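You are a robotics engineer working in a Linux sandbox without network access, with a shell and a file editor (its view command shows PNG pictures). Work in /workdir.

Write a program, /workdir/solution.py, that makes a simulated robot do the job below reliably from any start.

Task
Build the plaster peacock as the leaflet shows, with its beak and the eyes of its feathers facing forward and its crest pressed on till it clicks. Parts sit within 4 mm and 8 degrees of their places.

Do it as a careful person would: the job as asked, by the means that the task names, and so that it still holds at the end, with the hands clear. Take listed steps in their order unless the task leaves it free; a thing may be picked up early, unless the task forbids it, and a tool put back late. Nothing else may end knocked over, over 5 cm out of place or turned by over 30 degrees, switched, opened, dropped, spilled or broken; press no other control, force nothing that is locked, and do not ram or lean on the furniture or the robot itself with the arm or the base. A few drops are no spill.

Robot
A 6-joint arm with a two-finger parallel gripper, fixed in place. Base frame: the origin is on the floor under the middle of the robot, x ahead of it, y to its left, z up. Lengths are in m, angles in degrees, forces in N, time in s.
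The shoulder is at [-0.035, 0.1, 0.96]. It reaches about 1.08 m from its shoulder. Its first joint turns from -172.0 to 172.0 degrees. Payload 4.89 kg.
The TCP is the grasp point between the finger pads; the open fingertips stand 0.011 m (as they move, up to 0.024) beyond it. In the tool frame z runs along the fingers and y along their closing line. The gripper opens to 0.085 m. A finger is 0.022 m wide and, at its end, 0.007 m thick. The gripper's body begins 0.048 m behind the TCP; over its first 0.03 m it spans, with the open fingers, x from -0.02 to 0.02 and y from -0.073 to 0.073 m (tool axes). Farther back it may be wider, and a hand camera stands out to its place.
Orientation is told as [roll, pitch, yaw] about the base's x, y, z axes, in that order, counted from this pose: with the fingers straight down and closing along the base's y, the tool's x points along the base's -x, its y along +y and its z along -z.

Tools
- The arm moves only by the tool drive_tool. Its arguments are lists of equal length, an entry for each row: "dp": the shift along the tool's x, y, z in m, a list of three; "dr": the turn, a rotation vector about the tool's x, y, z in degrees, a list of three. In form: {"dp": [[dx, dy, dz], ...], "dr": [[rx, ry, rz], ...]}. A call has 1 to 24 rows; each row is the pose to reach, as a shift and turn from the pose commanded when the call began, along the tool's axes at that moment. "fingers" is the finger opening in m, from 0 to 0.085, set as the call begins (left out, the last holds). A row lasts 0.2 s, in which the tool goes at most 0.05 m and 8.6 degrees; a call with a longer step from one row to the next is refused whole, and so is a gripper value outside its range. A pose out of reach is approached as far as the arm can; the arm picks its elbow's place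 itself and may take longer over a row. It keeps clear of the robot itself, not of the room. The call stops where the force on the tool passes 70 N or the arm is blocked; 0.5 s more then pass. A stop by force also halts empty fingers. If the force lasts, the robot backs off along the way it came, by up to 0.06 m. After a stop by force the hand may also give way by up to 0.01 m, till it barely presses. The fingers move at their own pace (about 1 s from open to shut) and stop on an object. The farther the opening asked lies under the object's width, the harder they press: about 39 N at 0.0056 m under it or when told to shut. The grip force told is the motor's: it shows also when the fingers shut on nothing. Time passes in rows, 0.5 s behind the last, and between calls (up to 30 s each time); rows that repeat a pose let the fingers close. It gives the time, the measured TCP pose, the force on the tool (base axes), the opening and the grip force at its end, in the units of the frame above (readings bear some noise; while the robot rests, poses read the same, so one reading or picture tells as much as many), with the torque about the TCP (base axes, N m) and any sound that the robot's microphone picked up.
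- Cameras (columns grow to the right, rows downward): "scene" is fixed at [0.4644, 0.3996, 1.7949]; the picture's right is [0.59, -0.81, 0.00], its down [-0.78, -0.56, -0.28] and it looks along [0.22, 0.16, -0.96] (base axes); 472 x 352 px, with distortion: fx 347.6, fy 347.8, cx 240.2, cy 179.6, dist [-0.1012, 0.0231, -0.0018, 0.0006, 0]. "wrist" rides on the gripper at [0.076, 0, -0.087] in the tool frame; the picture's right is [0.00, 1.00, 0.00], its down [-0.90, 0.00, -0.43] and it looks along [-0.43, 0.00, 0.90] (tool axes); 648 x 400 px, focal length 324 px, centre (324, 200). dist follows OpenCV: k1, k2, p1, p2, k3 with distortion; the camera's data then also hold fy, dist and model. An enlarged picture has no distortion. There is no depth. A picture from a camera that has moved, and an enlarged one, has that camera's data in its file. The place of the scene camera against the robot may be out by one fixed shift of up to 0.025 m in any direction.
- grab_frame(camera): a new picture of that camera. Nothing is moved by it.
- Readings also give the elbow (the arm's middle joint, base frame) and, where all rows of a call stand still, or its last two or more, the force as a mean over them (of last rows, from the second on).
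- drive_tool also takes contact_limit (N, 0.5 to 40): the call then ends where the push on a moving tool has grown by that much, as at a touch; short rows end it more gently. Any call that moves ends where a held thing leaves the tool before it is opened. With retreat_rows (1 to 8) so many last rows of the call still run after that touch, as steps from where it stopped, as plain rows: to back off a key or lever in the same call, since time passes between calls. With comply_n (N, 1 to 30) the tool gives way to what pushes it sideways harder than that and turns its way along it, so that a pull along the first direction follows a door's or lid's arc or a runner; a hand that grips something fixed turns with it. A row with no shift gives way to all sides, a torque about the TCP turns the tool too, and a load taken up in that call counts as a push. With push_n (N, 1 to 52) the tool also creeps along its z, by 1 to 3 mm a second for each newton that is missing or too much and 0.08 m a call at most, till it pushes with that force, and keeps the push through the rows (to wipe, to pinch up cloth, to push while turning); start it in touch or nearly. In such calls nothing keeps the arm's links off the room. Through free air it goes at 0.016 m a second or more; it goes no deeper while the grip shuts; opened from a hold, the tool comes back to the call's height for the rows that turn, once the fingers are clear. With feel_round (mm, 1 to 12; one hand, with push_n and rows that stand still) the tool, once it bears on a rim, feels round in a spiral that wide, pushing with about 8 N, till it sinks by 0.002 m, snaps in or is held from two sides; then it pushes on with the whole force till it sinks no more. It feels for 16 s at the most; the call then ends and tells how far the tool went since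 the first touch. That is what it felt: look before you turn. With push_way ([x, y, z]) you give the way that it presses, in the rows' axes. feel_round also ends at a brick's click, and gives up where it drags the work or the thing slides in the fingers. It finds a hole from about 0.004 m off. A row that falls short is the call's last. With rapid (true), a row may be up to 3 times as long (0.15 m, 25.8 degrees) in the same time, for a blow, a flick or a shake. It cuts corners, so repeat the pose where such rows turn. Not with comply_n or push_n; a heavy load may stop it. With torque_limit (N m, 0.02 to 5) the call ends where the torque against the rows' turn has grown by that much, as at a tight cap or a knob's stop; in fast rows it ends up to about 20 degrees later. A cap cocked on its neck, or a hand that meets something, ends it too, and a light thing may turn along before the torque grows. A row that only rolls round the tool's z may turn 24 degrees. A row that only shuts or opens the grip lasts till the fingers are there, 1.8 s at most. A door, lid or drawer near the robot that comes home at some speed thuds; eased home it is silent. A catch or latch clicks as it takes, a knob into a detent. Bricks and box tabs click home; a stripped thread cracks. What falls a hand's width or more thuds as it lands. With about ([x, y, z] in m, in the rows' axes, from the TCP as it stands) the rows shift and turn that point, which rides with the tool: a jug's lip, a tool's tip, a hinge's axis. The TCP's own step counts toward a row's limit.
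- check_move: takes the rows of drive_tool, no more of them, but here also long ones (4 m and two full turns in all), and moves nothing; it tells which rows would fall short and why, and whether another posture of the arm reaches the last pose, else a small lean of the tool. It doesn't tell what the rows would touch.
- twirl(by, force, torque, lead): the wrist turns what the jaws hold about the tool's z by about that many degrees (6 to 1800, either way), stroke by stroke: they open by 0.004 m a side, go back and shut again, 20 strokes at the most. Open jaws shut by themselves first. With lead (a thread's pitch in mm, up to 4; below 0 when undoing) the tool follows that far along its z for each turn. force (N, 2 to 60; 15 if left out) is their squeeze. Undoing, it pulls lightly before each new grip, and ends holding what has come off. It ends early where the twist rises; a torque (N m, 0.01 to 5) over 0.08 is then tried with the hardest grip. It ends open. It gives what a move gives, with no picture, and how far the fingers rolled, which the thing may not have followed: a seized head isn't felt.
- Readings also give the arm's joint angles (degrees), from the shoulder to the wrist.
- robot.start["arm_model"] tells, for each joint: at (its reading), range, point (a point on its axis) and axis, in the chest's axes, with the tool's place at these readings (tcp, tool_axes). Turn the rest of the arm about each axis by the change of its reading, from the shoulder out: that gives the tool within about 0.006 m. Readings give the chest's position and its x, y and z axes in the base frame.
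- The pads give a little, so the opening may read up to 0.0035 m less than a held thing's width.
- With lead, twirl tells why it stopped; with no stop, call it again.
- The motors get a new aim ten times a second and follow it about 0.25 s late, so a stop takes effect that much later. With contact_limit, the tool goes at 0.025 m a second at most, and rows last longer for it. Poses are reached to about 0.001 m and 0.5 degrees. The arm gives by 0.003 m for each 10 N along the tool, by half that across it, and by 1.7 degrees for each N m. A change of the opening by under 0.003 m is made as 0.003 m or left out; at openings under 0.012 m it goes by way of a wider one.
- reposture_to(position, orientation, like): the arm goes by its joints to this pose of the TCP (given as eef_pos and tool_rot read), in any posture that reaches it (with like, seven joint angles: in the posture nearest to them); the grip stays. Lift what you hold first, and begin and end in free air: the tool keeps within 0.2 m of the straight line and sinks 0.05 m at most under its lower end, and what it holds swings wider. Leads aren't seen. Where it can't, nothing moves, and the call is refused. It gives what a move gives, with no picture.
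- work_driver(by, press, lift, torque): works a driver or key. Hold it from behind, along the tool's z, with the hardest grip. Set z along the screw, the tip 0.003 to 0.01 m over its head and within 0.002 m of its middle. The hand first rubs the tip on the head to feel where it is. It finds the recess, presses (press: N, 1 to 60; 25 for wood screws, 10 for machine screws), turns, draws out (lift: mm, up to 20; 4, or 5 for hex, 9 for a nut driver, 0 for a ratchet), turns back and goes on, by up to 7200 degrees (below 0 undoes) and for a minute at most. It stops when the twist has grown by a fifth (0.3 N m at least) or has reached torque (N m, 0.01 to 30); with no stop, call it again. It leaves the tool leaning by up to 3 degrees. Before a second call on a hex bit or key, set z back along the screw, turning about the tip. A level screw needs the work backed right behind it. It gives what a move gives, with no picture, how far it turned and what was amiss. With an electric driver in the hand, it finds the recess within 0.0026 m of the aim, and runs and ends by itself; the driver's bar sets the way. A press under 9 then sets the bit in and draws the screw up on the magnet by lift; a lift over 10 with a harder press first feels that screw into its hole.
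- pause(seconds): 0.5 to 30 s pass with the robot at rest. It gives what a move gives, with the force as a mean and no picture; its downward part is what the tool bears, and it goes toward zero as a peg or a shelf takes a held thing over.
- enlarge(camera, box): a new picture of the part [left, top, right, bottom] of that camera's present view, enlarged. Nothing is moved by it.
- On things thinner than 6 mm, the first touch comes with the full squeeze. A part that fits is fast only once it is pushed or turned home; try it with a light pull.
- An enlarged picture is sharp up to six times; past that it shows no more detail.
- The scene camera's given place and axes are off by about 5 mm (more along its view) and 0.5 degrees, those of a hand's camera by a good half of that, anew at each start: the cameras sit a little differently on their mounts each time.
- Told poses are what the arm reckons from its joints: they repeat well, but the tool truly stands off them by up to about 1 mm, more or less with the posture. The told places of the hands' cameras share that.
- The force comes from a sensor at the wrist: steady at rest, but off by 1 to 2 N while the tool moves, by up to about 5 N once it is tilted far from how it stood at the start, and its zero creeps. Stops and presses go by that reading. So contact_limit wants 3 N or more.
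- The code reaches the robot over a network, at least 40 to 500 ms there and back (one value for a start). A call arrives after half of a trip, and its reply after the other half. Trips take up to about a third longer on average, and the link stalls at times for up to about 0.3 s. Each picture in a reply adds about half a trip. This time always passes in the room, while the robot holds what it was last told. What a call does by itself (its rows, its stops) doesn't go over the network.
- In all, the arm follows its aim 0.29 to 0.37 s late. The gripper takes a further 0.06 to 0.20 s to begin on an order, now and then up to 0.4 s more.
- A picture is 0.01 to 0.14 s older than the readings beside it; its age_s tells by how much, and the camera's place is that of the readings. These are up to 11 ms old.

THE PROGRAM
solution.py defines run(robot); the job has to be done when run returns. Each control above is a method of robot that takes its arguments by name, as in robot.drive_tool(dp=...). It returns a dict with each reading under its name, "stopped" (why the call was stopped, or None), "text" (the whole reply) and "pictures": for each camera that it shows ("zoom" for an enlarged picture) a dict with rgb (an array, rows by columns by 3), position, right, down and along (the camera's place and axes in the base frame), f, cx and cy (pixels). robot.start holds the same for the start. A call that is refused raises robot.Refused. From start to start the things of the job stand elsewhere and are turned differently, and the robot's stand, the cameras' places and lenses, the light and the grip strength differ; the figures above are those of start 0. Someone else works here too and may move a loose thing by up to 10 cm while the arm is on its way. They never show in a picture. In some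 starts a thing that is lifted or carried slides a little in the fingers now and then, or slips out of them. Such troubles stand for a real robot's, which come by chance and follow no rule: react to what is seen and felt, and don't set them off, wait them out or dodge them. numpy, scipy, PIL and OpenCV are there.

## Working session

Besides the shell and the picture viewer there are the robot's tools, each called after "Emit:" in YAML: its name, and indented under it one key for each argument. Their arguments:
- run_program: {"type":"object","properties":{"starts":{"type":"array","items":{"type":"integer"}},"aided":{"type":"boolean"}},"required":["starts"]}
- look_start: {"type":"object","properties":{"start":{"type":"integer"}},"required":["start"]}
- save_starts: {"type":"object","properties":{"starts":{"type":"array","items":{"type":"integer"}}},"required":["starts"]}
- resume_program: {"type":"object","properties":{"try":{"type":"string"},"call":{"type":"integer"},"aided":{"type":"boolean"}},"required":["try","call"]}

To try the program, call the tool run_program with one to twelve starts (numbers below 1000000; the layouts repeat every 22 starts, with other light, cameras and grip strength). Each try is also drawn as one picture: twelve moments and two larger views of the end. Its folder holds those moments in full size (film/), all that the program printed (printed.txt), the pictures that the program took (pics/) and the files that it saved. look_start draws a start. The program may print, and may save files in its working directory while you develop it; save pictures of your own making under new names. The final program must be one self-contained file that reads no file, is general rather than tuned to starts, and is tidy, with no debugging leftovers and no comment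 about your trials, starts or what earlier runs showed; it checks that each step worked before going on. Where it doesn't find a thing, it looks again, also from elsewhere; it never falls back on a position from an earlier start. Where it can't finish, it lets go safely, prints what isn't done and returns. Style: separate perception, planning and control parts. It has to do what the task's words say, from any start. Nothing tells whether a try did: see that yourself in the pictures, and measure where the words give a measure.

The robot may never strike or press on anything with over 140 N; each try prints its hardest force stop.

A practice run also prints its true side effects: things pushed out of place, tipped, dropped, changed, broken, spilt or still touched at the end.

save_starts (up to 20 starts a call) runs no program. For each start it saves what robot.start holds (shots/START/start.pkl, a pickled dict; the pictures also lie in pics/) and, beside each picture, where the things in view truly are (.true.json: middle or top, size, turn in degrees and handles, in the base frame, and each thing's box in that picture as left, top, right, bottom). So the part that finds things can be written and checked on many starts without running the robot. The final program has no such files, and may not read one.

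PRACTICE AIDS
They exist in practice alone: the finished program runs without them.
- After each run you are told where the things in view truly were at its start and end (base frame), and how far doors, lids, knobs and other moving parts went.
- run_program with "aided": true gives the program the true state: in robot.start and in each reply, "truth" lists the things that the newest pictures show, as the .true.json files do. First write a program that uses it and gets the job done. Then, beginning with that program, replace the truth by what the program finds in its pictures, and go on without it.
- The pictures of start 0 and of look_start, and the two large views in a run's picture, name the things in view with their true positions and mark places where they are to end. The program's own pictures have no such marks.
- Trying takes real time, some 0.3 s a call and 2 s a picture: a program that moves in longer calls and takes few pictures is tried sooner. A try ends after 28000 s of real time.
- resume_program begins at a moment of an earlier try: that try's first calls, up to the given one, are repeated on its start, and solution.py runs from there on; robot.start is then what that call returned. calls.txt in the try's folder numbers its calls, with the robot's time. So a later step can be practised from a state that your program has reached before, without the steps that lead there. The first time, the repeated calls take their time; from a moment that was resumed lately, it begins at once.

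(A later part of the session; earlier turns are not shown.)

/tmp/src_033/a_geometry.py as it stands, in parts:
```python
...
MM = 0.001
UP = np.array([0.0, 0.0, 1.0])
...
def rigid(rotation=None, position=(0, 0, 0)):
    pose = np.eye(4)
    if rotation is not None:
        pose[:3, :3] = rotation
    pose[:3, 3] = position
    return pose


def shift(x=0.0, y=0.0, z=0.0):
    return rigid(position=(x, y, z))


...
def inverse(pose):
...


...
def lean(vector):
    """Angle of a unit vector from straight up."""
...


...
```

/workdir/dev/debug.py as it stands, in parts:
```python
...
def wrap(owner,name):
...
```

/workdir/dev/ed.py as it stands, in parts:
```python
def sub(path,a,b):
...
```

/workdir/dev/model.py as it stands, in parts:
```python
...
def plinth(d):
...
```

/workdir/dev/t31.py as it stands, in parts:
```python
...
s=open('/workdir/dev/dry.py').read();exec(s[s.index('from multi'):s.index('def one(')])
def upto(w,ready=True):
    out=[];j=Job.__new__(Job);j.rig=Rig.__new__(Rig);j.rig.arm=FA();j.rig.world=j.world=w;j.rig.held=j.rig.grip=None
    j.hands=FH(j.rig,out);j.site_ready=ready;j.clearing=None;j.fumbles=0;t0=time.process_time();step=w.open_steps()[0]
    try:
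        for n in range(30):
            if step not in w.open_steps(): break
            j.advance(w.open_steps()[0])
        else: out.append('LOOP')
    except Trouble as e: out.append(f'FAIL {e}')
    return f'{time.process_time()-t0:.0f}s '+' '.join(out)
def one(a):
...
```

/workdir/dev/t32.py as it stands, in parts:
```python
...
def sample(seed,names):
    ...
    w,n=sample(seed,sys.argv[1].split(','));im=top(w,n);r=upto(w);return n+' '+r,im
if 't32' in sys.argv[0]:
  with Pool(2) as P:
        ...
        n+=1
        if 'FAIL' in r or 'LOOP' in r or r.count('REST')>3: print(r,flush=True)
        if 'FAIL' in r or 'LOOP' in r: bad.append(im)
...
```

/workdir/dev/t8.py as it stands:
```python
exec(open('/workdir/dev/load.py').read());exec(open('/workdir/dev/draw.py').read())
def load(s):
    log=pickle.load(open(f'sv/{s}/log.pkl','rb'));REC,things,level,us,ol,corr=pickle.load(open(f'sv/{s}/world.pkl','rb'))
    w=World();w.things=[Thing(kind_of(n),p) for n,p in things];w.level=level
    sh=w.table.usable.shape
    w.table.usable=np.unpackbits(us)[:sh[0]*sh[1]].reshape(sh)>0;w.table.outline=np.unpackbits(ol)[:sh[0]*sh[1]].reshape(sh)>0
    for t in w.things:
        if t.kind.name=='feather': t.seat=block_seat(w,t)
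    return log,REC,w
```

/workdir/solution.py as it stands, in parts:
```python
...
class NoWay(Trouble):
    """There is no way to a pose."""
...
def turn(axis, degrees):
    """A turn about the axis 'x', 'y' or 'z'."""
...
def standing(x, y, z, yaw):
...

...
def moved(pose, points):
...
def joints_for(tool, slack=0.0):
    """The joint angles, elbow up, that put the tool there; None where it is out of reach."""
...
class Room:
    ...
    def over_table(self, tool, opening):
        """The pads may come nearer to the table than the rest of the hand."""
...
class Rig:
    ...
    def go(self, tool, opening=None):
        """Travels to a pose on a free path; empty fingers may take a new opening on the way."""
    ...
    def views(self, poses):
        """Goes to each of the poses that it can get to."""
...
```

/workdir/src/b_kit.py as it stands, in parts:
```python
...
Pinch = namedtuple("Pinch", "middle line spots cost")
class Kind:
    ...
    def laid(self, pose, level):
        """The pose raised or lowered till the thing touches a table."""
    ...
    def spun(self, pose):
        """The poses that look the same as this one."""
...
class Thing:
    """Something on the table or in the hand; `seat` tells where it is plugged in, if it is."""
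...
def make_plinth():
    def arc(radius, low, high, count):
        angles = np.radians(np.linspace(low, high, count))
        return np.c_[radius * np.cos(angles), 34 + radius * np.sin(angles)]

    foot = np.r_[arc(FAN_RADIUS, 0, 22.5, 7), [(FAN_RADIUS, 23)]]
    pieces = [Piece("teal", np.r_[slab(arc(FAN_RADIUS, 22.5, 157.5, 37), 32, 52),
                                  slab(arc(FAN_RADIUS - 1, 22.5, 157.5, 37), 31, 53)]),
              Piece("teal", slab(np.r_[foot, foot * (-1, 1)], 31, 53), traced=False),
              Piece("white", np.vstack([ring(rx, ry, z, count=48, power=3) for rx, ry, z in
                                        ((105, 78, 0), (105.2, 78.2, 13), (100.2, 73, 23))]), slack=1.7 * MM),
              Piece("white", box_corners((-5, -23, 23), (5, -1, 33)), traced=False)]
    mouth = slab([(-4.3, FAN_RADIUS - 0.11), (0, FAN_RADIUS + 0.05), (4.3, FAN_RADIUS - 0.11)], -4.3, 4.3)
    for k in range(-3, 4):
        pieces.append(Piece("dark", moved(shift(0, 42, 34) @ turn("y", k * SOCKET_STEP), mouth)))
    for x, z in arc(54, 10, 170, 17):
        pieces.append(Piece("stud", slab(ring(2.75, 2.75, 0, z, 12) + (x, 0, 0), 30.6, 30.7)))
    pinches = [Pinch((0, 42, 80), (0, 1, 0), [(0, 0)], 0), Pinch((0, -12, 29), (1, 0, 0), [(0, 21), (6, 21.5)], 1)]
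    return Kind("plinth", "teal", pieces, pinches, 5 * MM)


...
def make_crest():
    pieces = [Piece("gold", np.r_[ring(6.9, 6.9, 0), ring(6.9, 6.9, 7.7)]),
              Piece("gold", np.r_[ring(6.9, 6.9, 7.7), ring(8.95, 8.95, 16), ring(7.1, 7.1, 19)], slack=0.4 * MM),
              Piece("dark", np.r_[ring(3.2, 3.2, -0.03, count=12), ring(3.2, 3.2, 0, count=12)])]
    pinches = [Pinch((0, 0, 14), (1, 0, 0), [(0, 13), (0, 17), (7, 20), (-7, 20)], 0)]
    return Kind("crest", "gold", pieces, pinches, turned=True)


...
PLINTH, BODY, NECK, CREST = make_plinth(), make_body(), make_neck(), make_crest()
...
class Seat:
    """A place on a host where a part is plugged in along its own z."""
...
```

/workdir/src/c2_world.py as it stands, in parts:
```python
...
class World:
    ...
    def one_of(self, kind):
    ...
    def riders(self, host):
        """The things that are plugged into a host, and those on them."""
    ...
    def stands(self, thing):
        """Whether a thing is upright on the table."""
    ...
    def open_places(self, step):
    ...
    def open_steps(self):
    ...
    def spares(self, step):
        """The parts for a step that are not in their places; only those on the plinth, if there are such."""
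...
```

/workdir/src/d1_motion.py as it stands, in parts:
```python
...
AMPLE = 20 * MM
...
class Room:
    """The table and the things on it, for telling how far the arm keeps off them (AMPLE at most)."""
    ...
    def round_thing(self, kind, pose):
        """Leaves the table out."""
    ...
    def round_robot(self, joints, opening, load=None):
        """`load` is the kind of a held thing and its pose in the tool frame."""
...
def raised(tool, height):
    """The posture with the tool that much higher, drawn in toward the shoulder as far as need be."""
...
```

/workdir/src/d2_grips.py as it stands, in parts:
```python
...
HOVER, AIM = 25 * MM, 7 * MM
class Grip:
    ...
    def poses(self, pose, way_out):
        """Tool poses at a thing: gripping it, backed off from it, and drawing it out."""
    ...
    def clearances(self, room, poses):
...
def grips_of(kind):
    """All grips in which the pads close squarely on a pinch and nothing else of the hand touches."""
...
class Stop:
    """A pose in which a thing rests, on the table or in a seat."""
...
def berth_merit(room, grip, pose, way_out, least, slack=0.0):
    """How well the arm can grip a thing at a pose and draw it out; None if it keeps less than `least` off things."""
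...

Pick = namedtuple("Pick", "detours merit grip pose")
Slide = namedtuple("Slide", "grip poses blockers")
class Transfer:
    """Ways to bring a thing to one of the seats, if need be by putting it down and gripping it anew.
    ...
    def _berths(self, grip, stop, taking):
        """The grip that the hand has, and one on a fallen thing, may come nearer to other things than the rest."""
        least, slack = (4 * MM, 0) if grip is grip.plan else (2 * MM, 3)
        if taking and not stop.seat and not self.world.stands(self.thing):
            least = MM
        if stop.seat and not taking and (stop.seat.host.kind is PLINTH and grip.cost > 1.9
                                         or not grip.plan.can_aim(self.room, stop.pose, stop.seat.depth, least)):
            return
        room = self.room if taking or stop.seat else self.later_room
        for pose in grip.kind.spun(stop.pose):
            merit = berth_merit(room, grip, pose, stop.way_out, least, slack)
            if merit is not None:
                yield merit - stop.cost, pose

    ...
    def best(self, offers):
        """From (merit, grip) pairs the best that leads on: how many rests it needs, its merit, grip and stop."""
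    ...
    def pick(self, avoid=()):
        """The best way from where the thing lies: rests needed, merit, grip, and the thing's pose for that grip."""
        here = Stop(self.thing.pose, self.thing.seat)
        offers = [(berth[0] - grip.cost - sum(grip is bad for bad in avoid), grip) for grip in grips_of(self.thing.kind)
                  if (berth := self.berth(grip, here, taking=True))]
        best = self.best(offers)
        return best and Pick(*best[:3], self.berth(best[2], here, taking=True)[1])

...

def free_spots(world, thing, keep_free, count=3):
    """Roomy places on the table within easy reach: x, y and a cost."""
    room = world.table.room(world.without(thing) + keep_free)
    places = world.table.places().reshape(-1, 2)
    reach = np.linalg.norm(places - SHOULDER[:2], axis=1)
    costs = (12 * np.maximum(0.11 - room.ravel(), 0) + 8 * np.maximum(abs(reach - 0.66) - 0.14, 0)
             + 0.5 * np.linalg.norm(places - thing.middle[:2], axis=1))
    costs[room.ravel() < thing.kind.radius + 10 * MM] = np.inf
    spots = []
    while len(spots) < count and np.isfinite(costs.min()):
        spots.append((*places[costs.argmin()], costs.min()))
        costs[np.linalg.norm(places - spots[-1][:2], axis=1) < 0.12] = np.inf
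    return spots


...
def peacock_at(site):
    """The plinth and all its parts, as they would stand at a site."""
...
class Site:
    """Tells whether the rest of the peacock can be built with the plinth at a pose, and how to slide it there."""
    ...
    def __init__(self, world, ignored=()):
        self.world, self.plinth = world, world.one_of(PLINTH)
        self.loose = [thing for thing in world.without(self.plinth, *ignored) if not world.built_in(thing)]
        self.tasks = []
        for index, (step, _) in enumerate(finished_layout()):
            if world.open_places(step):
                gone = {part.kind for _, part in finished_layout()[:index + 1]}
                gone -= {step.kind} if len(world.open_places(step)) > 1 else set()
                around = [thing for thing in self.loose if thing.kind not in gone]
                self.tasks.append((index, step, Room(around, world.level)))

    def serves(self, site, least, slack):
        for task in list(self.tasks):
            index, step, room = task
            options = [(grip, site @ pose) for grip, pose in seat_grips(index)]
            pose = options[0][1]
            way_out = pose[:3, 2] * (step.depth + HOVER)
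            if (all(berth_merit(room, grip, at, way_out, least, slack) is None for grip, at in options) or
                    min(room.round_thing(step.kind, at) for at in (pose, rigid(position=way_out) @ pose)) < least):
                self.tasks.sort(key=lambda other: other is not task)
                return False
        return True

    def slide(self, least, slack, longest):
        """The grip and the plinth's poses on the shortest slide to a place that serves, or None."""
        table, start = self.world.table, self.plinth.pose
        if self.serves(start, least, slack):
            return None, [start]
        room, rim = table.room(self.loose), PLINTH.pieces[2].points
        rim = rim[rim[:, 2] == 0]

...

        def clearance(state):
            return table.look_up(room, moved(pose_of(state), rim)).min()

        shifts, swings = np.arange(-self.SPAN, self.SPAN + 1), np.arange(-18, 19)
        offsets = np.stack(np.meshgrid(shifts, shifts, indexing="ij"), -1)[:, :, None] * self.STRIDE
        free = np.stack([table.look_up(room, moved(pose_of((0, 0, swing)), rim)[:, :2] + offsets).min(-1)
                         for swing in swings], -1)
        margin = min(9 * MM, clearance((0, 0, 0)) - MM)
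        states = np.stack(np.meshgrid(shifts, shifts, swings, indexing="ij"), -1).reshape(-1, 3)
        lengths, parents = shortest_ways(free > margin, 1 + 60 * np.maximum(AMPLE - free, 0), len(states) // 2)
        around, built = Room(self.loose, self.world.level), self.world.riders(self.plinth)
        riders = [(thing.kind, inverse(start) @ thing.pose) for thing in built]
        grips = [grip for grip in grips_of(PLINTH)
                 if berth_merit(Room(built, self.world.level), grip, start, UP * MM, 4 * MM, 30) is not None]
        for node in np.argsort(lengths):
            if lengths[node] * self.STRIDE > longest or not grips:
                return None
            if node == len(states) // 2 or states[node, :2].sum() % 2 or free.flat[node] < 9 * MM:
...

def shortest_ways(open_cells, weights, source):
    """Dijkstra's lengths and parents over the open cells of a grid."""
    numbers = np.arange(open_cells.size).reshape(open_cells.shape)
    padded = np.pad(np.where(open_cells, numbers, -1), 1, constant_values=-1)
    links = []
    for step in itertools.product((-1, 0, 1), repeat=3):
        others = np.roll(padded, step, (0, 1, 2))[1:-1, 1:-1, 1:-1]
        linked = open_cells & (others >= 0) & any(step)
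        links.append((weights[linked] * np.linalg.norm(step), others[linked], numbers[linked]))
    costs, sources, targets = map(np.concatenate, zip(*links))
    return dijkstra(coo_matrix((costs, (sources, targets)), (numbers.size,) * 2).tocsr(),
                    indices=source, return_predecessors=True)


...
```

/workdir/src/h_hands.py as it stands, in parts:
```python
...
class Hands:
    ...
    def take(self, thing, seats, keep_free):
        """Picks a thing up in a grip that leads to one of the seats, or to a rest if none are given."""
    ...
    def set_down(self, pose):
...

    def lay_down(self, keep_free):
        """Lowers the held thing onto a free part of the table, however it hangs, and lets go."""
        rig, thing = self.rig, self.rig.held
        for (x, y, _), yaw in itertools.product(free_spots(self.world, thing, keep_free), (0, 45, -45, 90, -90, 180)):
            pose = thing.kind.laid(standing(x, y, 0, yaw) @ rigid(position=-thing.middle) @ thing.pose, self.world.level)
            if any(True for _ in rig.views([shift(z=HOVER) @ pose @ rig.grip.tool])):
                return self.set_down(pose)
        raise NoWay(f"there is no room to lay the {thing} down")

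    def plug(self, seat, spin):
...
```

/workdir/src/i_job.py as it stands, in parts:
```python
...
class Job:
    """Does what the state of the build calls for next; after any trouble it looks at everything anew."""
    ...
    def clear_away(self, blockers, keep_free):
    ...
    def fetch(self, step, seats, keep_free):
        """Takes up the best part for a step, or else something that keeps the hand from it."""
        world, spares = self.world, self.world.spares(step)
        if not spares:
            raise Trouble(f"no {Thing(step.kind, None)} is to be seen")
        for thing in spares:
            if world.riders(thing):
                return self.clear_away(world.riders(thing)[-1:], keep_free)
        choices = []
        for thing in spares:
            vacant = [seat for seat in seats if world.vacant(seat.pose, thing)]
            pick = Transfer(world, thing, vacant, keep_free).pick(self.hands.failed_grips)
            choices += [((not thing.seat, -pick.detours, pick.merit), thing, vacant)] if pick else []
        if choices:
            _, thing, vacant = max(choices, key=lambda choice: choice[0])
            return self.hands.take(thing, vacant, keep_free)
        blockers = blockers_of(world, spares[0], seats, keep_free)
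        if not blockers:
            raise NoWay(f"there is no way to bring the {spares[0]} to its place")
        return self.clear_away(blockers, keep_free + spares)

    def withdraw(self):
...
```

```bash
cd /workdir && export OMP_NUM_THREADS=1 && cp -r src /tmp/src_034 && cat > /tmp/e.py <<'E'
exec(open('/workdir/dev/ed.py').read())
sub('b_kit.py','''    pinches = [Pinch((0, 0, 14), (1, 0, 0), [(0, 13), (0, 17), (7, 20), (-7, 20)], 0)]
''','''    pinches = [Pinch((0, 0, 14), (1, 0, 0), [(0, 13), (0, 17), (7, 20), (-7, 20)], 0),
               Pinch((0, 0, 16), (1, 0, 0), [(3.5, 20.5), (-3.5, 20.5)], 1.5),
               Pinch((0, 0, 3), (1, 0, 0), [(0, 20.5), (4, 20.5), (-4, 20.5)], 3)]
''')
sub('d2_grips.py','''Pick = namedtuple(''','''def can_lift(room, thing):
    """Whether nothing hangs over a loose thing."""
    return bool(thing.seat) or room.round_thing(thing.kind, rigid(position=Stop(thing.pose).way_out) @ thing.pose) > 5 * MM


Pick = namedtuple(''')
sub('d2_grips.py','''        best = self.best(offers)
        return best and Pick''','''        best = self.best(offers) if offers and can_lift(self.room, self.thing) else None
        return best and Pick''')
sub('d2_grips.py','''                self.tasks.append((index, step, Room(around, world.level)))

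    def serves(self, site, least, slack):
''','''                self.tasks.append((index, step, Room(around, world.level)))
        self.fallen = {}
        for thing in self.loose:
            if thing.kind.pinches and not thing.seat and not world.stands(thing):
                room = Room([other for other in self.loose if other is not thing], world.level)
                self.fallen[thing] = [(grip, pose) for grip in grips_of(thing.kind) for pose in thing.kind.spun(thing.pose)
                                      if berth_merit(room, grip, pose, UP * HOVER, 2 * MM) is not None]

    def frees(self, site, least):
        """Whether the plinth, with what is on it, leaves the hand room to take up what has fallen."""
        for thing, options in self.fallen.items():
            room = Room([Thing(part.kind, site @ inverse(self.plinth.pose) @ part.pose)
                         for part in [self.plinth] + self.world.riders(self.plinth)], self.world.level - AMPLE)
            if options and not (can_lift(room, thing) and any(
                    berth_merit(room, grip, pose, UP * HOVER, least) is not None
                    for grip, pose in options[::len(options) // 40 + 1])):
                return False
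        return True

    def serves(self, site, least, slack):
''')
sub('d2_grips.py','''                return False
        return True

    def slide(self''','''                return False
        return self.frees(site, least)

    def slide(self''')
sub('d2_grips.py','''        margin = min(9 * MM, clearance((0, 0, 0)) - MM)
''','''        open_cells = free > np.clip(clearance((0, 0, 0)) - MM, 0, 9 * MM)
        open_cells.flat[free.size // 2] = True
''')
sub('d2_grips.py','shortest_ways(free > margin,','shortest_ways(open_cells,')
E
python /tmp/e.py && sed -i 's/def upto(w,ready=True)/def upto(w,ready=False)/' dev/t31.py && sed -i "s/if 'FAIL' in r or 'LOOP' in r or r.count('REST')>3:/if 'FAIL' in r or 'LOOP' in r or r.count('REST')>3 or ',' in sys.argv[2]:/" dev/t32.py && head -5 dev/load.py && time python dev/t32.py feather 8,9,12,21,27,29,40,52,57,61,64,65,68,69,28,34,42
```

```text
import glob,pickle,sys,time,os
for _f in sorted(glob.glob('/workdir/src/*.py')): exec(compile(open(_f).read(),_f,'exec'))
np.set_printoptions(precision=2,suppress=True,linewidth=170)
sys.path.insert(0,'/workdir');from mont import mont
SC=np.array([1e3]*3+[1]*3)
8 start229:110  18s SLIDE-177 ye6.4 REST ye2.5 REST ye0.0 ye0.1 REST ye0.4
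9 start232:105  10s SLIDE-28 gr2.5 REST gr0.6
12 start226:93  13s SLIDE-26 ye6.4 REST ye2.7 REST ye0.0 ye0.2
21 start223:211  5s FAIL there is no way to bring the purple feather to its place
27 start134:282  3s FAIL there is no way to bring the pink feather to its place
29 start226:177  0s FAIL there is no way to bring the pink feather to its place
40 start134:282  3s FAIL there is no way to bring the pink feather to its place
52 start232:251  3s FAIL there is no way to bring the pink feather to its place
57 start134:282  0s FAIL there is no way to bring the pink feather to its place
61 start224:146 ON PLINTH 6s ye0.0 FAIL there is no way to bring the yellow feather to its place
64 start231:207 ON PLINTH 6s FAIL there is no way to bring the pink feather to its place
65 start226:177  0s FAIL there is no way to bring the pink feather to its place
68 start224:177  11s SLIDE23 ye4.0 REST ye2.7 REST ye0.4
69 start134:254  1s pi0.0 FAIL there is no way to bring the pink feather to its place
28 start231:113  10s ye3.6 FAIL no free path
34 start139:107  8s gr6.4 FAIL no free path
42 start226:150 ON PLINTH 35s pi0.0 FAIL there is no way to bring the pink feather to its place
13 of 17
real	1m21.405s
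user	2m11.541s
sys	0m0.472s
```

```bash
cd /workdir && export OMP_NUM_THREADS=1 && cat > dev/t33.py <<'E'
exec(open('/workdir/dev/t32.py').read())
for seed in map(int,sys.argv[2].split(',')):
    w,n=sample(seed,sys.argv[1].split(','));S=Site(w);pl=S.plinth;built=w.riders(pl)
    G=[g for g in grips_of(PLINTH) if berth_merit(Room(built,w.level),g,pl.pose,UP*MM,4*MM,30) is not None]
    G2=[g for g in G if berth_merit(Room(S.loose,w.level),g,pl.pose,UP*5*MM,6*MM) is not None]
    print(n,'built',len(built),'opts',[len(v) for v in S.fallen.values()],'plinth grips',len(G),len(G2),'frees',S.frees(pl.pose,6*MM),'ahead',[(round(g.cost,2)) for g in G2][:4])
E
python dev/t33.py feather 21,27,29,40,52,57,65,69,28,34
```

```text
21 start223:211  built 6 opts [32] plinth grips 0 0 frees False ahead []
27 start134:282  built 5 opts [10] plinth grips 0 0 frees False ahead []
29 start226:177  built 5 opts [0] plinth grips 0 0 frees True ahead []
40 start134:282  built 5 opts [10] plinth grips 0 0 frees False ahead []
52 start232:251  built 5 opts [4] plinth grips 0 0 frees False ahead []
57 start134:282  built 5 opts [0] plinth grips 0 0 frees True ahead []
65 start226:177  built 5 opts [0] plinth grips 0 0 frees True ahead []
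69 start134:254  built 4 opts [0] plinth grips 2 1 frees True ahead [1.1]
28 start231:113  built 2 opts [27] plinth grips 12 12 frees True ahead [0.0, 0.0, 0.03, 0.03]
34 start139:107  built 1 opts [6] plinth grips 20 18 frees True ahead [0.0, 0.0, 0.03, 0.03]
```

```bash
cd /workdir && grep -h "close_on plinth" runs/03*/debug.txt runs/02[5-9]*/debug.txt | awk '{print $6}' | sort | uniq -c; grep -h -A4 "close_on plinth cost 1" runs/*/debug.txt | head -20; export OMP_NUM_THREADS=1; cat > /tmp/t.py <<'E'
exec(open('/workdir/dev/t32.py').read().replace("if 't32' in","if 0 and 't32' in"))
for seed in (28,34):
    w,n=sample(seed,['feather']);step=w.open_steps()[0];t=[x for x in w.spares(step) if not x.seat][0]
    seats=[Seat(w.one_of(step.host),p,step.depth) for p in w.open_places(step)]
    T=Transfer(w,t,seats,peacock_at(w.one_of(PLINTH).pose));p=T.pick();g=p.grip
    tool=rigid(position=Stop(t.pose).way_out)@t.pose@g.tool;load=(t.kind,inverse(g.tool))
    print(seed,tool[:3,2],[[round(1e3*T.room.round_robot(j,g.width,load),1) if (j:=raised(tool@shift(z=-b),h)) is not None else None for h in (0,.02,.04,.06,.08,.13)] for b in (0,.04,.09)])
E
python /tmp/t.py
```

```text
     15 0.00
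      1 0.12
      1 1.10
 143 c43   close_on plinth cost 1.10 tool [ -0.   -6.   50.5  -0.    0.  -90. ] w 10.0/10.0 sq 24
 170 c51     #[23, 24] on_table plinth 0.81/375 [ 0.4  1.  -0.3 -0.1 -0.   0.1]  TRUE [-0.4 -0.9 -0.3] tilt 0/0.1
 177 c51 TAKE crest 0 [651.2 683.5 750. ]
 204 c58     #[27] on_table crest 0.98/141 [-0.9 -0.5  0.   0.  -0.   0. ]  TRUE [ 0.2 -0.2 -1.1] tilt 0/0.0
 212 c62   close_on crest cost 0.20 tool [  0.2   7.   34.   -0.    0.  -90. ] w 18.5/17.6 sq 19
--
 103 c41   close_on plinth cost 1.10 tool [ -0.   -6.   50.5  -0.    0.  -90. ] w 32.3/10.0 sq 0
 103 c41 STOCK
 111 c46     #[21, 22] on_table plinth 0.23/368 [ 7.9 -3.4  0.1  0.4  0.2  7. ]  TRUE [-11.2   0.   -3.4] tilt 0/0.5
 125 c53   #24 recognise plinth 0.77 at [543.9 758.5 785.1] yaw -43 up 1.00
 133 c57     #[26, 27] on_table plinth 0.50/379 [ 0.1 -4.2  0.4  0.2  0.2  1.2]  TRUE [-6.7  4.1 -3.6] tilt 0/0.3
--
  92 c41   close_on plinth cost 1.10 tool [ -0.   -6.   50.5  -0.    0.  -90. ] w 9.9/10.0 sq 25
 111 c49     #[22, 23] on_table plinth 0.71/416 [-0.1  0.8  0.  -0.  -0.  -0.5]  TRUE [ 1.   0.2 -0.6] tilt 0/0.1
 116 c49 TAKE crest 0 [651.7 679.5 750. ]
 133 c56     #[26] on_table crest 0.98/144 [ 2.8 -0.6  0.  -0.   0.   0. ]  TRUE [ 0.5 -0.6 -1. ] tilt 0/0.0
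 139 c60   close_on crest cost 0.20 tool [  0.2   7.   34.   -0.    0.  -90. ] w 18.7/17.6 sq 19
28 [ 0.23 -0.24 -0.94] [[np.float64(11.8), np.float64(11.8), np.float64(0.9), np.float64(0.5), np.float64(0.9), np.float64(20.0)], [np.float64(0.9), np.float64(0.5), np.float64(0.7), np.float64(16.6), np.float64(20.0), np.float64(20.0)], [np.float64(3.9), np.float64(20.0), np.float64(20.0), np.float64(20.0), np.float64(20.0), np.float64(20.0)]]
34 [ 0.  0. -1.] [[np.float64(18.9), np.float64(11.4), np.float64(0.8), np.float64(0.5), np.float64(1.4), np.float64(20.0)], [np.float64(0.8), np.float64(0.5), np.float64(1.4), np.float64(20.0), np.float64(20.0), np.float64(20.0)], [np.float64(11.0), np.float64(20.0), np.float64(20.0), np.float64(20.0), np.float64(20.0), np.float64(20.0)]]grep: runs/02[5-9]*/debug.txt: No such file or directory
```

```bash
cd /workdir && export OMP_NUM_THREADS=1 && cat > /tmp/e.py <<'E'
exec(open('/workdir/dev/ed.py').read())
sub('b_kit.py','''    pinches = [Pinch((0, 42, 80), (0, 1, 0), [(0, 0)], 0), Pinch((0, -12, 29), (1, 0, 0), [(0, 21), (6, 21.5)], 1)]
''','''    pinches = [Pinch((0, 42, 80), (0, 1, 0), [(0, 0)], 0), Pinch((0, -12, 29), (1, 0, 0), [(0, 21), (6, 21.5)], 1),
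               Pinch((0, -12, 31), (1, 0, 0), [(3, 21.5), (-3, 21.5)], 2)]
''')
sub('d2_grips.py','''    return bool(thing.seat) or room.round_thing(thing.kind, rigid(position=Stop(thing.pose).way_out) @ thing.pose) > 5 * MM
''','''    heights = [] if thing.seat else np.arange(1.5 * HOVER, 0.13, 15 * MM)
    return all(room.round_thing(thing.kind, shift(z=height) @ thing.pose) > 4 * MM for height in heights)
''')
E
python /tmp/e.py && python dev/t33.py feather 21,27,40,52,28,34; time python dev/t32.py feather 21,27,40,52,28,34
```

```text
21 start223:211  built 6 opts [32] plinth grips 1 1 frees False ahead [2.13]
27 start134:282  built 5 opts [10] plinth grips 1 1 frees False ahead [2.13]
40 start134:282  built 5 opts [10] plinth grips 1 1 frees False ahead [2.13]
52 start232:251  built 5 opts [4] plinth grips 1 1 frees False ahead [2.13]
28 start231:113  built 2 opts [27] plinth grips 24 24 frees False ahead [0.0, 0.0, 0.03, 0.03]
34 start139:107  built 1 opts [6] plinth grips 32 30 frees False ahead [0.0, 0.0, 0.03, 0.03]
21 start223:211  10s SLIDE-55 pu2.9 REST pu0.1
27 start134:282  15s SLIDE-27 pi4.1 REST pi3.2 REST pi0.2
40 start134:282  7s SLIDE-67 pi3.6 REST pi3.2 REST pi0.4
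52 start232:251  9s SLIDE-68 pi6.4 REST pi2.9 REST pi0.0
28 start231:113  35s SLIDE32 cr0.1 REST ye3.6 REST ye3.2 REST ye0.0 ye0.4
34 start139:107  33s cr0.1 REST SLIDE-35 gr6.4 REST gr3.2 REST gr0.1 REST gr0.3
0 of 6
real	0m58.629s
user	1m49.362s
sys	0m0.477s
```

```bash
cd /workdir && export OMP_NUM_THREADS=1 && time python dev/t32.py body,neck,crest 100,101,105,110,113,119,121,123,126,131,132,133,135,138,139,140,143,144,147,150,153,158 | cut -c1-150; time python dev/dry.py | cut -c1-200
```

```text
100 start230:326  4s FAIL take neck
101 start150:499  21s cr2.6 REST FAIL there is no way to bring the crest to its place
105 start232:362  18s FAIL there is no way to bring the crest to its place
110 start226:368  3s cr2.7
113 start134:397  2s FAIL take crest
119 start224:354 ON PLINTH 27s cr1.3 REST cr0.8
121 start134:337 ON PLINTH 14s FAIL take body
123 start223:288 ON PLINTH 82s FAIL take body
126 start139:443  16s FAIL there is no way to bring the crest to its place
131 start232:362  2s FAIL take crest
132 start139:363  3s FAIL take neck
133 start225:350  17s FAIL there is no way to bring the crest to its place
135 start150:470  1s FAIL take neck
138 start229:278  8s SLIDE-147 bo4.1 REST bo0.1
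139 start231:347  19s FAIL there is no way to bring the crest to its place
140 start229:334  22s FAIL there is no way to bring the crest to its place
143 start229:334  4s cr2.2
144 start150:423  2s FAIL take neck
147 start134:397 ON PLINTH 69s cr5.4 REST FAIL there is no way to bring the crest to its place
150 start225:350  20s FAIL there is no way to bring the crest to its place
153 start229:334 ON PLINTH 84s cr5.6 REST FAIL there is no way to bring the crest to its place
158 start224:354  60s cr5.6 REST FAIL there is no way to bring the crest to its place
18 of 22
0 15s SLIDE-36 gr0.4 gr0.0 REST gr0.3 ye0.0 ye0.2 pi0.0 pi0.0 pu0.1 bo0.1 ne1.2 cr0.2 views 8
1 26s SLIDE-5 gr0.0 gr0.0 REST gr0.5 ye0.0 ye0.2 pi0.0 pi0.2 pu0.1 bo0.3 REST bo0.1 ne0.0 cr0.1 views 9
2 23s SLIDE-35 gr0.3 gr0.2 REST gr2.0 REST gr0.6 ye0.0 ye0.2 pi0.0 pi0.3 REST pi0.0 pu0.1 bo0.1 ne0.0 cr0.1 views 8
3 19s gr0.0 gr0.2 ye0.0 ye0.0 pi0.0 pi0.1 pu0.1 bo0.1 ne0.0 cr0.1 views 7
4 22s SLIDE24 gr0.0 gr0.0 REST gr0.5 ye0.0 ye0.2 pi0.0 pi0.2 pu0.1 bo0.1 ne0.0 cr0.1 views 10
5 21s SLIDE-177 gr0.0 gr0.6 ye0.0 ye0.2 pi0.0 pi0.0 pu0.1 bo1.5 ne0.0 cr0.1 views 8
6 15s gr0.0 gr0.0 ye0.0 ye0.0 pi0.0 pi0.2 pu0.1 bo0.1 ne0.1 cr0.1 views 7
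7 37s bo0.0 REST SLIDE-25 ne1.1 REST gr0.1 gr0.0 REST gr0.5 ye0.0 ye0.1 pi0.0 pi0.4 pu0.1 bo0.0 REST bo0.1 ne0.0 cr0.1 views 8
8 39s gr0.6 gr0.0 REST gr0.3 ye0.0 ye0.2 pi0.0 pi0.0 pu0.1 bo0.1 ne3.5 REST ne1.7 REST ne0.0 cr0.1 views 7
9 41s SLIDE171 gr0.0 gr0.1 REST gr0.6 ye0.0 ye0.0 REST ye0.2 pi0.0 pi0.0 pu0.1 bo1.3 REST bo0.1 ne0.0 cr0.1 views 6
10 22s SLIDE173 gr0.0 gr0.0 REST gr0.6 ye0.0 ye0.2 pi0.0 pi0.0 pu0.1 bo0.1 ne0.0 cr0.1 views 7
11 18s SLIDE72 gr0.0 gr0.6 ye0.0 ye0.2 pi0.0 pi0.0 pu0.1 bo0.0 REST bo0.1 ne0.0 cr0.2 views 9
12 20s SLIDE-28 bo0.3 REST gr0.2 gr0.0 REST gr0.5 ye0.0 ye0.2 pi0.0 pi0.0 pu0.1 bo0.1 ne0.0 cr0.1 views 8
13 11s SLIDE113 gr0.3 gr0.1 REST gr0.6 ye0.0 ye0.2 pi0.0 pi0.1 pu0.1 bo0.1 ne0.0 cr0.3 views 6
14 24s SLIDE-43 gr0.1 gr0.0 ye0.0 ye0.1 REST ye0.0 pi0.2 pi2.0 REST pi0.0 pu0.1 REST pu0.1 bo0.0 REST bo0.1 ne0.0 cr0.2 views 7
15 15s SLIDE91 gr0.0 gr0.0 REST gr0.5 ye0.0 ye0.2 pi0.0 pi0.0 pu0.1 bo1.1 ne0.0 cr0.1 views 9
16 16s SLIDE95 gr0.0 gr0.0 REST gr0.5 ye0.0 ye0.2 pi0.0 pi0.0 pu0.1 bo0.1 ne0.0 cr0.3 views 8
17 15s SLIDE-7 gr0.0 gr0.0 REST gr0.5 ye0.0 ye0.2 pi0.0 pi0.2 pu0.1 bo0.1 ne0.0 cr0.1 views 9
18 38s bo0.0 REST SLIDE176 gr0.0 gr0.0 REST gr0.5 ye0.0 ye0.1 REST ye0.2 pi0.1 pi0.1 pu0.3 REST pu0.1 bo0.1 ne1.1 REST ne0.0 cr0.1 views 6
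19 15s SLIDE-177 gr0.0 gr0.6 ye0.0 ye0.2 pi0.0 pi0.0 pu0.1 bo0.1 ne0.1 cr0.2 views 8
20 20s SLIDE102 bo0.1 REST gr0.1 gr0.0 REST gr0.5 ye0.0 ye0.2 pi0.0 pi0.1 pu0.1 bo0.1 ne0.4 REST ne0.0 cr0.1 views 8
21 16s SLIDE-169 gr0.0 gr0.0 REST gr0.5 ye0.0 ye0.2 pi0.0 pi0.2 pu0.1 bo0.1 ne0.0 cr0.1 views 8
real	4m23.490s
user	8m21.670s
sys	0m0.906s

real	4m27.362s
user	8m18.006s
sys	0m1.368s
```

```bash
cd /workdir && export OMP_NUM_THREADS=1 && cat > /tmp/t.py <<'E'
exec(open('/workdir/dev/load.py').read())
K=CREST;R=Room([],0);N=Room([Thing(NECK,shift(z=-81.2*MM))],-1)
seen=set()
for g in grips_of(K):
    f=lambda p,room=R:max([min(g.clearances(room,g.poses(q,UP*.03)))*1e3 for q in K.spun(p) if -q[2,:3]@g.tool[:3,2]>.4] or [-9])
    v=[f(p) for p in K.rests]+[f(np.eye(4),N)]
    key=(round(g.tool[2,2],2),round(g.cost,2))
    if v[1]>0 and (max(v[0],v[3])>0 or v[2]>0) and key not in seen: seen.add(key);print('%.2f'%g.cost,'ang %.0f'%lean(-g.tool[:3,2]),g.touch[[0,2],3]*1e3,'w %.1f'%(g.width*1e3),'up,lying,down,seat',np.round(v,1))
E
python /tmp/t.py
```

```text
0.42 ang 20 [-7. 20.] w 17.6 up,lying,down,seat [10.4  1.5 -9.   7. ]
0.57 ang 30 [-7. 20.] w 17.6 up,lying,down,seat [ 5.3  3.  -9.   6.8]
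0.67 ang 40 [ 7. 20.] w 17.6 up,lying,down,seat [ 0.9  0.2 -9.   5.8]
0.77 ang 40 [-7. 20.] w 17.6 up,lying,down,seat [ 0.9  3.4 -9.   5.8]
0.94 ang 50 [ 7. 20.] w 17.6 up,lying,down,seat [-2.6  4.  -9.   3.9]
1.04 ang 50 [-7. 20.] w 17.6 up,lying,down,seat [-18.6   4.   -9.    4.1]
1.27 ang 60 [ 7. 20.] w 17.6 up,lying,down,seat [-5.   4.6 -9.   2.3]
1.37 ang 60 [-7. 20.] w 17.6 up,lying,down,seat [-41.9   4.6  -9.    2.3]
2.24 ang 50 [ 3.5 20.5] w 17.6 up,lying,down,seat [ 7.5  1.6 -9.   5.8]
2.34 ang 50 [-3.5 20.5] w 17.6 up,lying,down,seat [-13.6   1.6  -9.    5.8]
2.57 ang 60 [ 3.5 20.5] w 17.6 up,lying,down,seat [ 5.5  3.3 -9.   4.4]
2.67 ang 60 [-3.5 20.5] w 17.6 up,lying,down,seat [-36.6   3.3  -9.    4.4]
```

```bash
cd /workdir && export OMP_NUM_THREADS=1 && sed -i 's/if v\[1\]>0 and (max(v\[0\],v\[3\])>0 or v\[2\]>0) and/if 105<lean(-g.tool[:3,2])<145 and v[1]>-3 and/' /tmp/t.py && python /tmp/t.py
```

```text
2.60 ang 120 [ 7. 20.] w 17.6 up,lying,down,seat [ -9.    3.7 -23.   -9. ]
2.60 ang 110 [ 7. 20.] w 17.6 up,lying,down,seat [-9.   4.3 -9.  -9. ]
2.70 ang 110 [-7. 20.] w 17.6 up,lying,down,seat [-9.   4.3 -9.  -9. ]
2.70 ang 120 [-7. 20.] w 17.6 up,lying,down,seat [ -9.    3.7 -50.9  -9. ]
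2.70 ang 130 [-7. 20.] w 17.6 up,lying,down,seat [ -9.    3.2 -27.6  -9. ]
2.70 ang 140 [-7. 20.] w 17.6 up,lying,down,seat [ -9.    2.9 -17.1  -9. ]
3.90 ang 120 [ 3.5 20.5] w 17.6 up,lying,down,seat [ -9.    0.8 -20.5  -9. ]
3.90 ang 110 [ 3.5 20.5] w 17.6 up,lying,down,seat [-9.   2.5 -9.  -9. ]
4.00 ang 110 [-3.5 20.5] w 17.6 up,lying,down,seat [-9.   2.5 -9.  -9. ]
4.00 ang 120 [-3.5 20.5] w 17.6 up,lying,down,seat [ -9.    0.8 -49.6  -9. ]
4.00 ang 130 [-3.5 20.5] w 17.6 up,lying,down,seat [ -9.   -0.7 -26.6  -9. ]
4.00 ang 140 [-3.5 20.5] w 17.6 up,lying,down,seat [ -9.   -1.9 -15.8  -9. ]
5.50 ang 120 [ 4.  20.5] w 14.6 up,lying,down,seat [-9.  -2.1  4.6 -9. ]
5.50 ang 110 [ 4.  20.5] w 16.4 up,lying,down,seat [-9.  -0.2 -9.  -9. ]
5.60 ang 110 [-4.  20.5] w 17.3 up,lying,down,seat [-9.  -0.3 -9.  -9. ]
5.60 ang 120 [-4.  20.5] w 13.9 up,lying,down,seat [ -9.   -2.1 -37.   -9. ]
```

```bash
cd /workdir && export OMP_NUM_THREADS=1 && cat > /tmp/e.py <<'E'
exec(open('/workdir/dev/ed.py').read())
sub('b_kit.py','[(0, 20.5), (4, 20.5), (-4, 20.5)], 3)','[(5.5, 21.2), (-5.5, 21.2)], 3)')
sub('d2_grips.py','''        if taking and not stop.seat and not self.world.stands(self.thing):
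            least = MM
''','''        if not stop.seat and not (self.world.stands(self.thing) if taking else lean(stop.pose[:3, 2]) < 5):
            least = MM
''')
E
python /tmp/e.py && python /tmp/t.py | tail -4; time python dev/t32.py body,neck,crest 101,105,126,133,139,140,147,150,153,158 | cut -c1-150
```

```text
5.50 ang 110 [-5.5 21.2] w 15.5 up,lying,down,seat [-9.   2.3 -9.  -9. ]
5.50 ang 120 [-5.5 21.2] w 13.9 up,lying,down,seat [ -9.    0.8 -38.   -9. ]
5.50 ang 130 [-5.5 21.2] w 13.7 up,lying,down,seat [ -9.   -0.3 -14.6  -9. ]
5.50 ang 140 [-5.5 21.2] w 13.7 up,lying,down,seat [-9.  -1.1  8.5 -9. ]
101 start150:499  29s cr2.6 REST cr1.4 REST cr2.2
105 start232:362  17s FAIL there is no way to bring the crest to its place
126 start139:443  16s FAIL there is no way to bring the crest to its place
133 start225:350  24s cr1.8 REST cr0.8
139 start231:347  18s FAIL there is no way to bring the crest to its place
140 start229:334  19s FAIL there is no way to bring the crest to its place
147 start134:397 ON PLINTH 26s FAIL there is no way to bring the crest to its place
150 start225:350  17s FAIL there is no way to bring the crest to its place
153 start229:334 ON PLINTH 65s cr5.5 REST FAIL there is no way to bring the crest to its place
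158 start224:354  20s FAIL there is no way to bring the crest to its place
8 of 10
real	2m25.213s
user	4m11.005s
sys	0m0.377s
```

```bash
cd /workdir && export OMP_NUM_THREADS=1 && cat > /tmp/e.py <<'E'
exec(open('/workdir/dev/ed.py').read())
sub('b_kit.py','[(5.5, 21.2), (-5.5, 21.2)], 3)','[(0, 20)], 3)')
sub('h_hands.py','''    def lay_down(self, keep_free):
        """Lowers the held thing onto a free part of the table, however it hangs, and lets go."""
        rig, thing = self.rig, self.rig.held
        for (x, y, _), yaw in itertools.product(free_spots(self.world, thing, keep_free), (0, 45, -45, 90, -90, 180)):
            pose = thing.kind.laid(standing(x, y, 0, yaw) @ rigid(position=-thing.middle) @ thing.pose, self.world.level)
            if any(True for _ in rig.views([shift(z=HOVER) @ pose @ rig.grip.tool])):
                return self.set_down(pose)
        raise NoWay(f"there is no room to lay the {thing} down")
''','''    def lay_down(self, keep_free, tilts=(0,)):
        """Lowers the held thing onto a free part of the table, as it hangs or tilted so that it tips over."""
        rig, thing = self.rig, self.rig.held
        for pose in layings(self.world, thing, rig.grip, keep_free, tilts):
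            if list(rig.views([shift(z=HOVER) @ pose @ rig.grip.tool])):
                return self.set_down(pose)
        raise NoWay(f"there is no room to lay the {thing} down")
''')
sub('d2_grips.py','''def free_spots(''','''def layings(world, thing, grip, keep_free, tilts):
    """Poses on free parts of the table for a held thing, turned about the vertical and tilted about the pads."""
    room, spots = Room([], world.level), free_spots(world, thing, keep_free)
    for tilt, (x, y, _), yaw in itertools.product(tilts, spots, (0, 45, -45, 90, -90, 135, -135, 180)):
        pose = thing.pose @ grip.tool @ turn("y", tilt) @ inverse(grip.tool)
        pose = standing(x, y, 0, yaw) @ rigid(position=-moved(pose, thing.kind.centre)) @ pose
        pose = thing.kind.laid(pose, world.level)
        if room.over_table(pose @ grip.tool, grip.width) > -5 * MM and joints_for(pose @ grip.tool) is not None:
            yield pose


def free_spots(''')
sub('i_job.py','''        if not blockers:
            raise NoWay(f"there is no way to bring the {spares[0]} to its place")
        return self.clear_away(blockers, keep_free + spares)
''','''        if blockers:
            return self.clear_away(blockers, keep_free + spares)
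        if not spares[0].seat and not world.stands(spares[0]):
            self.hands.take(spares[0], (), keep_free)
            self.hands.lay_down(keep_free, tilts=(55, -55, 0))
        raise NoWay(f"there is no way to bring the {spares[0]} to its place as it lies")
''')
E
python /tmp/e.py && cat >> dev/drops.py <<'E'
_said=[]
@wrap(Trouble,'__init__')
def _(old,s,*a):
    old(s,*a)
    if a and 'no free path' not in a[0] and 'out of reach' not in a[0]: _said.append(a[0])
    if len(_said)>3 and len(set(_said[-4:]))==1: Job.MOST_TROUBLES=0
E
python dev/mk.py dev/debug.py dev/drops.py && python -c "import ast;ast.parse(open('solution.py').read())" && cat dev/brief.py
```

```text
# one-screen digest of debug runs
import sys,glob,re,numpy as np
for d in sum((sorted(glob.glob(f'/workdir/runs/{a}*')) for a in sys.argv[1:]),[]):
    print('==',d[14:]);seq=[];L=[re.sub(' +',' ',l.strip()) for l in open(d+'/debug.txt')]
    for l in L:
        m=re.search(r'(on_table|fit_held|fit_seated|in_block) (.*?) ([\d.]+)/(\d+) \[',l)
        if 'TAKE' in l: seq.append(' '+l.split()[3][:2])
        elif 'SLIDE' in l: seq.append(' SLIDE')
        elif m:
            tr=re.search(r'TRUE \[(.*?)\] tilt (\d+)/([\d.]+)',l)
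            far=tr and m[1]!='fit_seated' and (np.linalg.norm(np.array(tr[1].split(),float))>3.5)
            if float(m[3])<.6 and 'leaflet' not in l or far: print('  ',l[:150])
        elif 'nose 5 ' in l and 'off' in l:
            o=np.array(re.search(r'off \[(.*?)\]',l)[1].split(),float)
            seq.append('.' if o[2]<4.5 else '!')
        elif any(w in l for w in('TROUBLE','SHORT sweep','touched','SAYS','missing','review','FALLEN')) and 'nose press' not in l and 'nose set_down' not in l: print('  ',l[:190])
        elif 'close_on' in l and int(l.split()[-1])<14: print('  ',l[:150])
    print('  ',''.join(seq),'|',L[-1])
```

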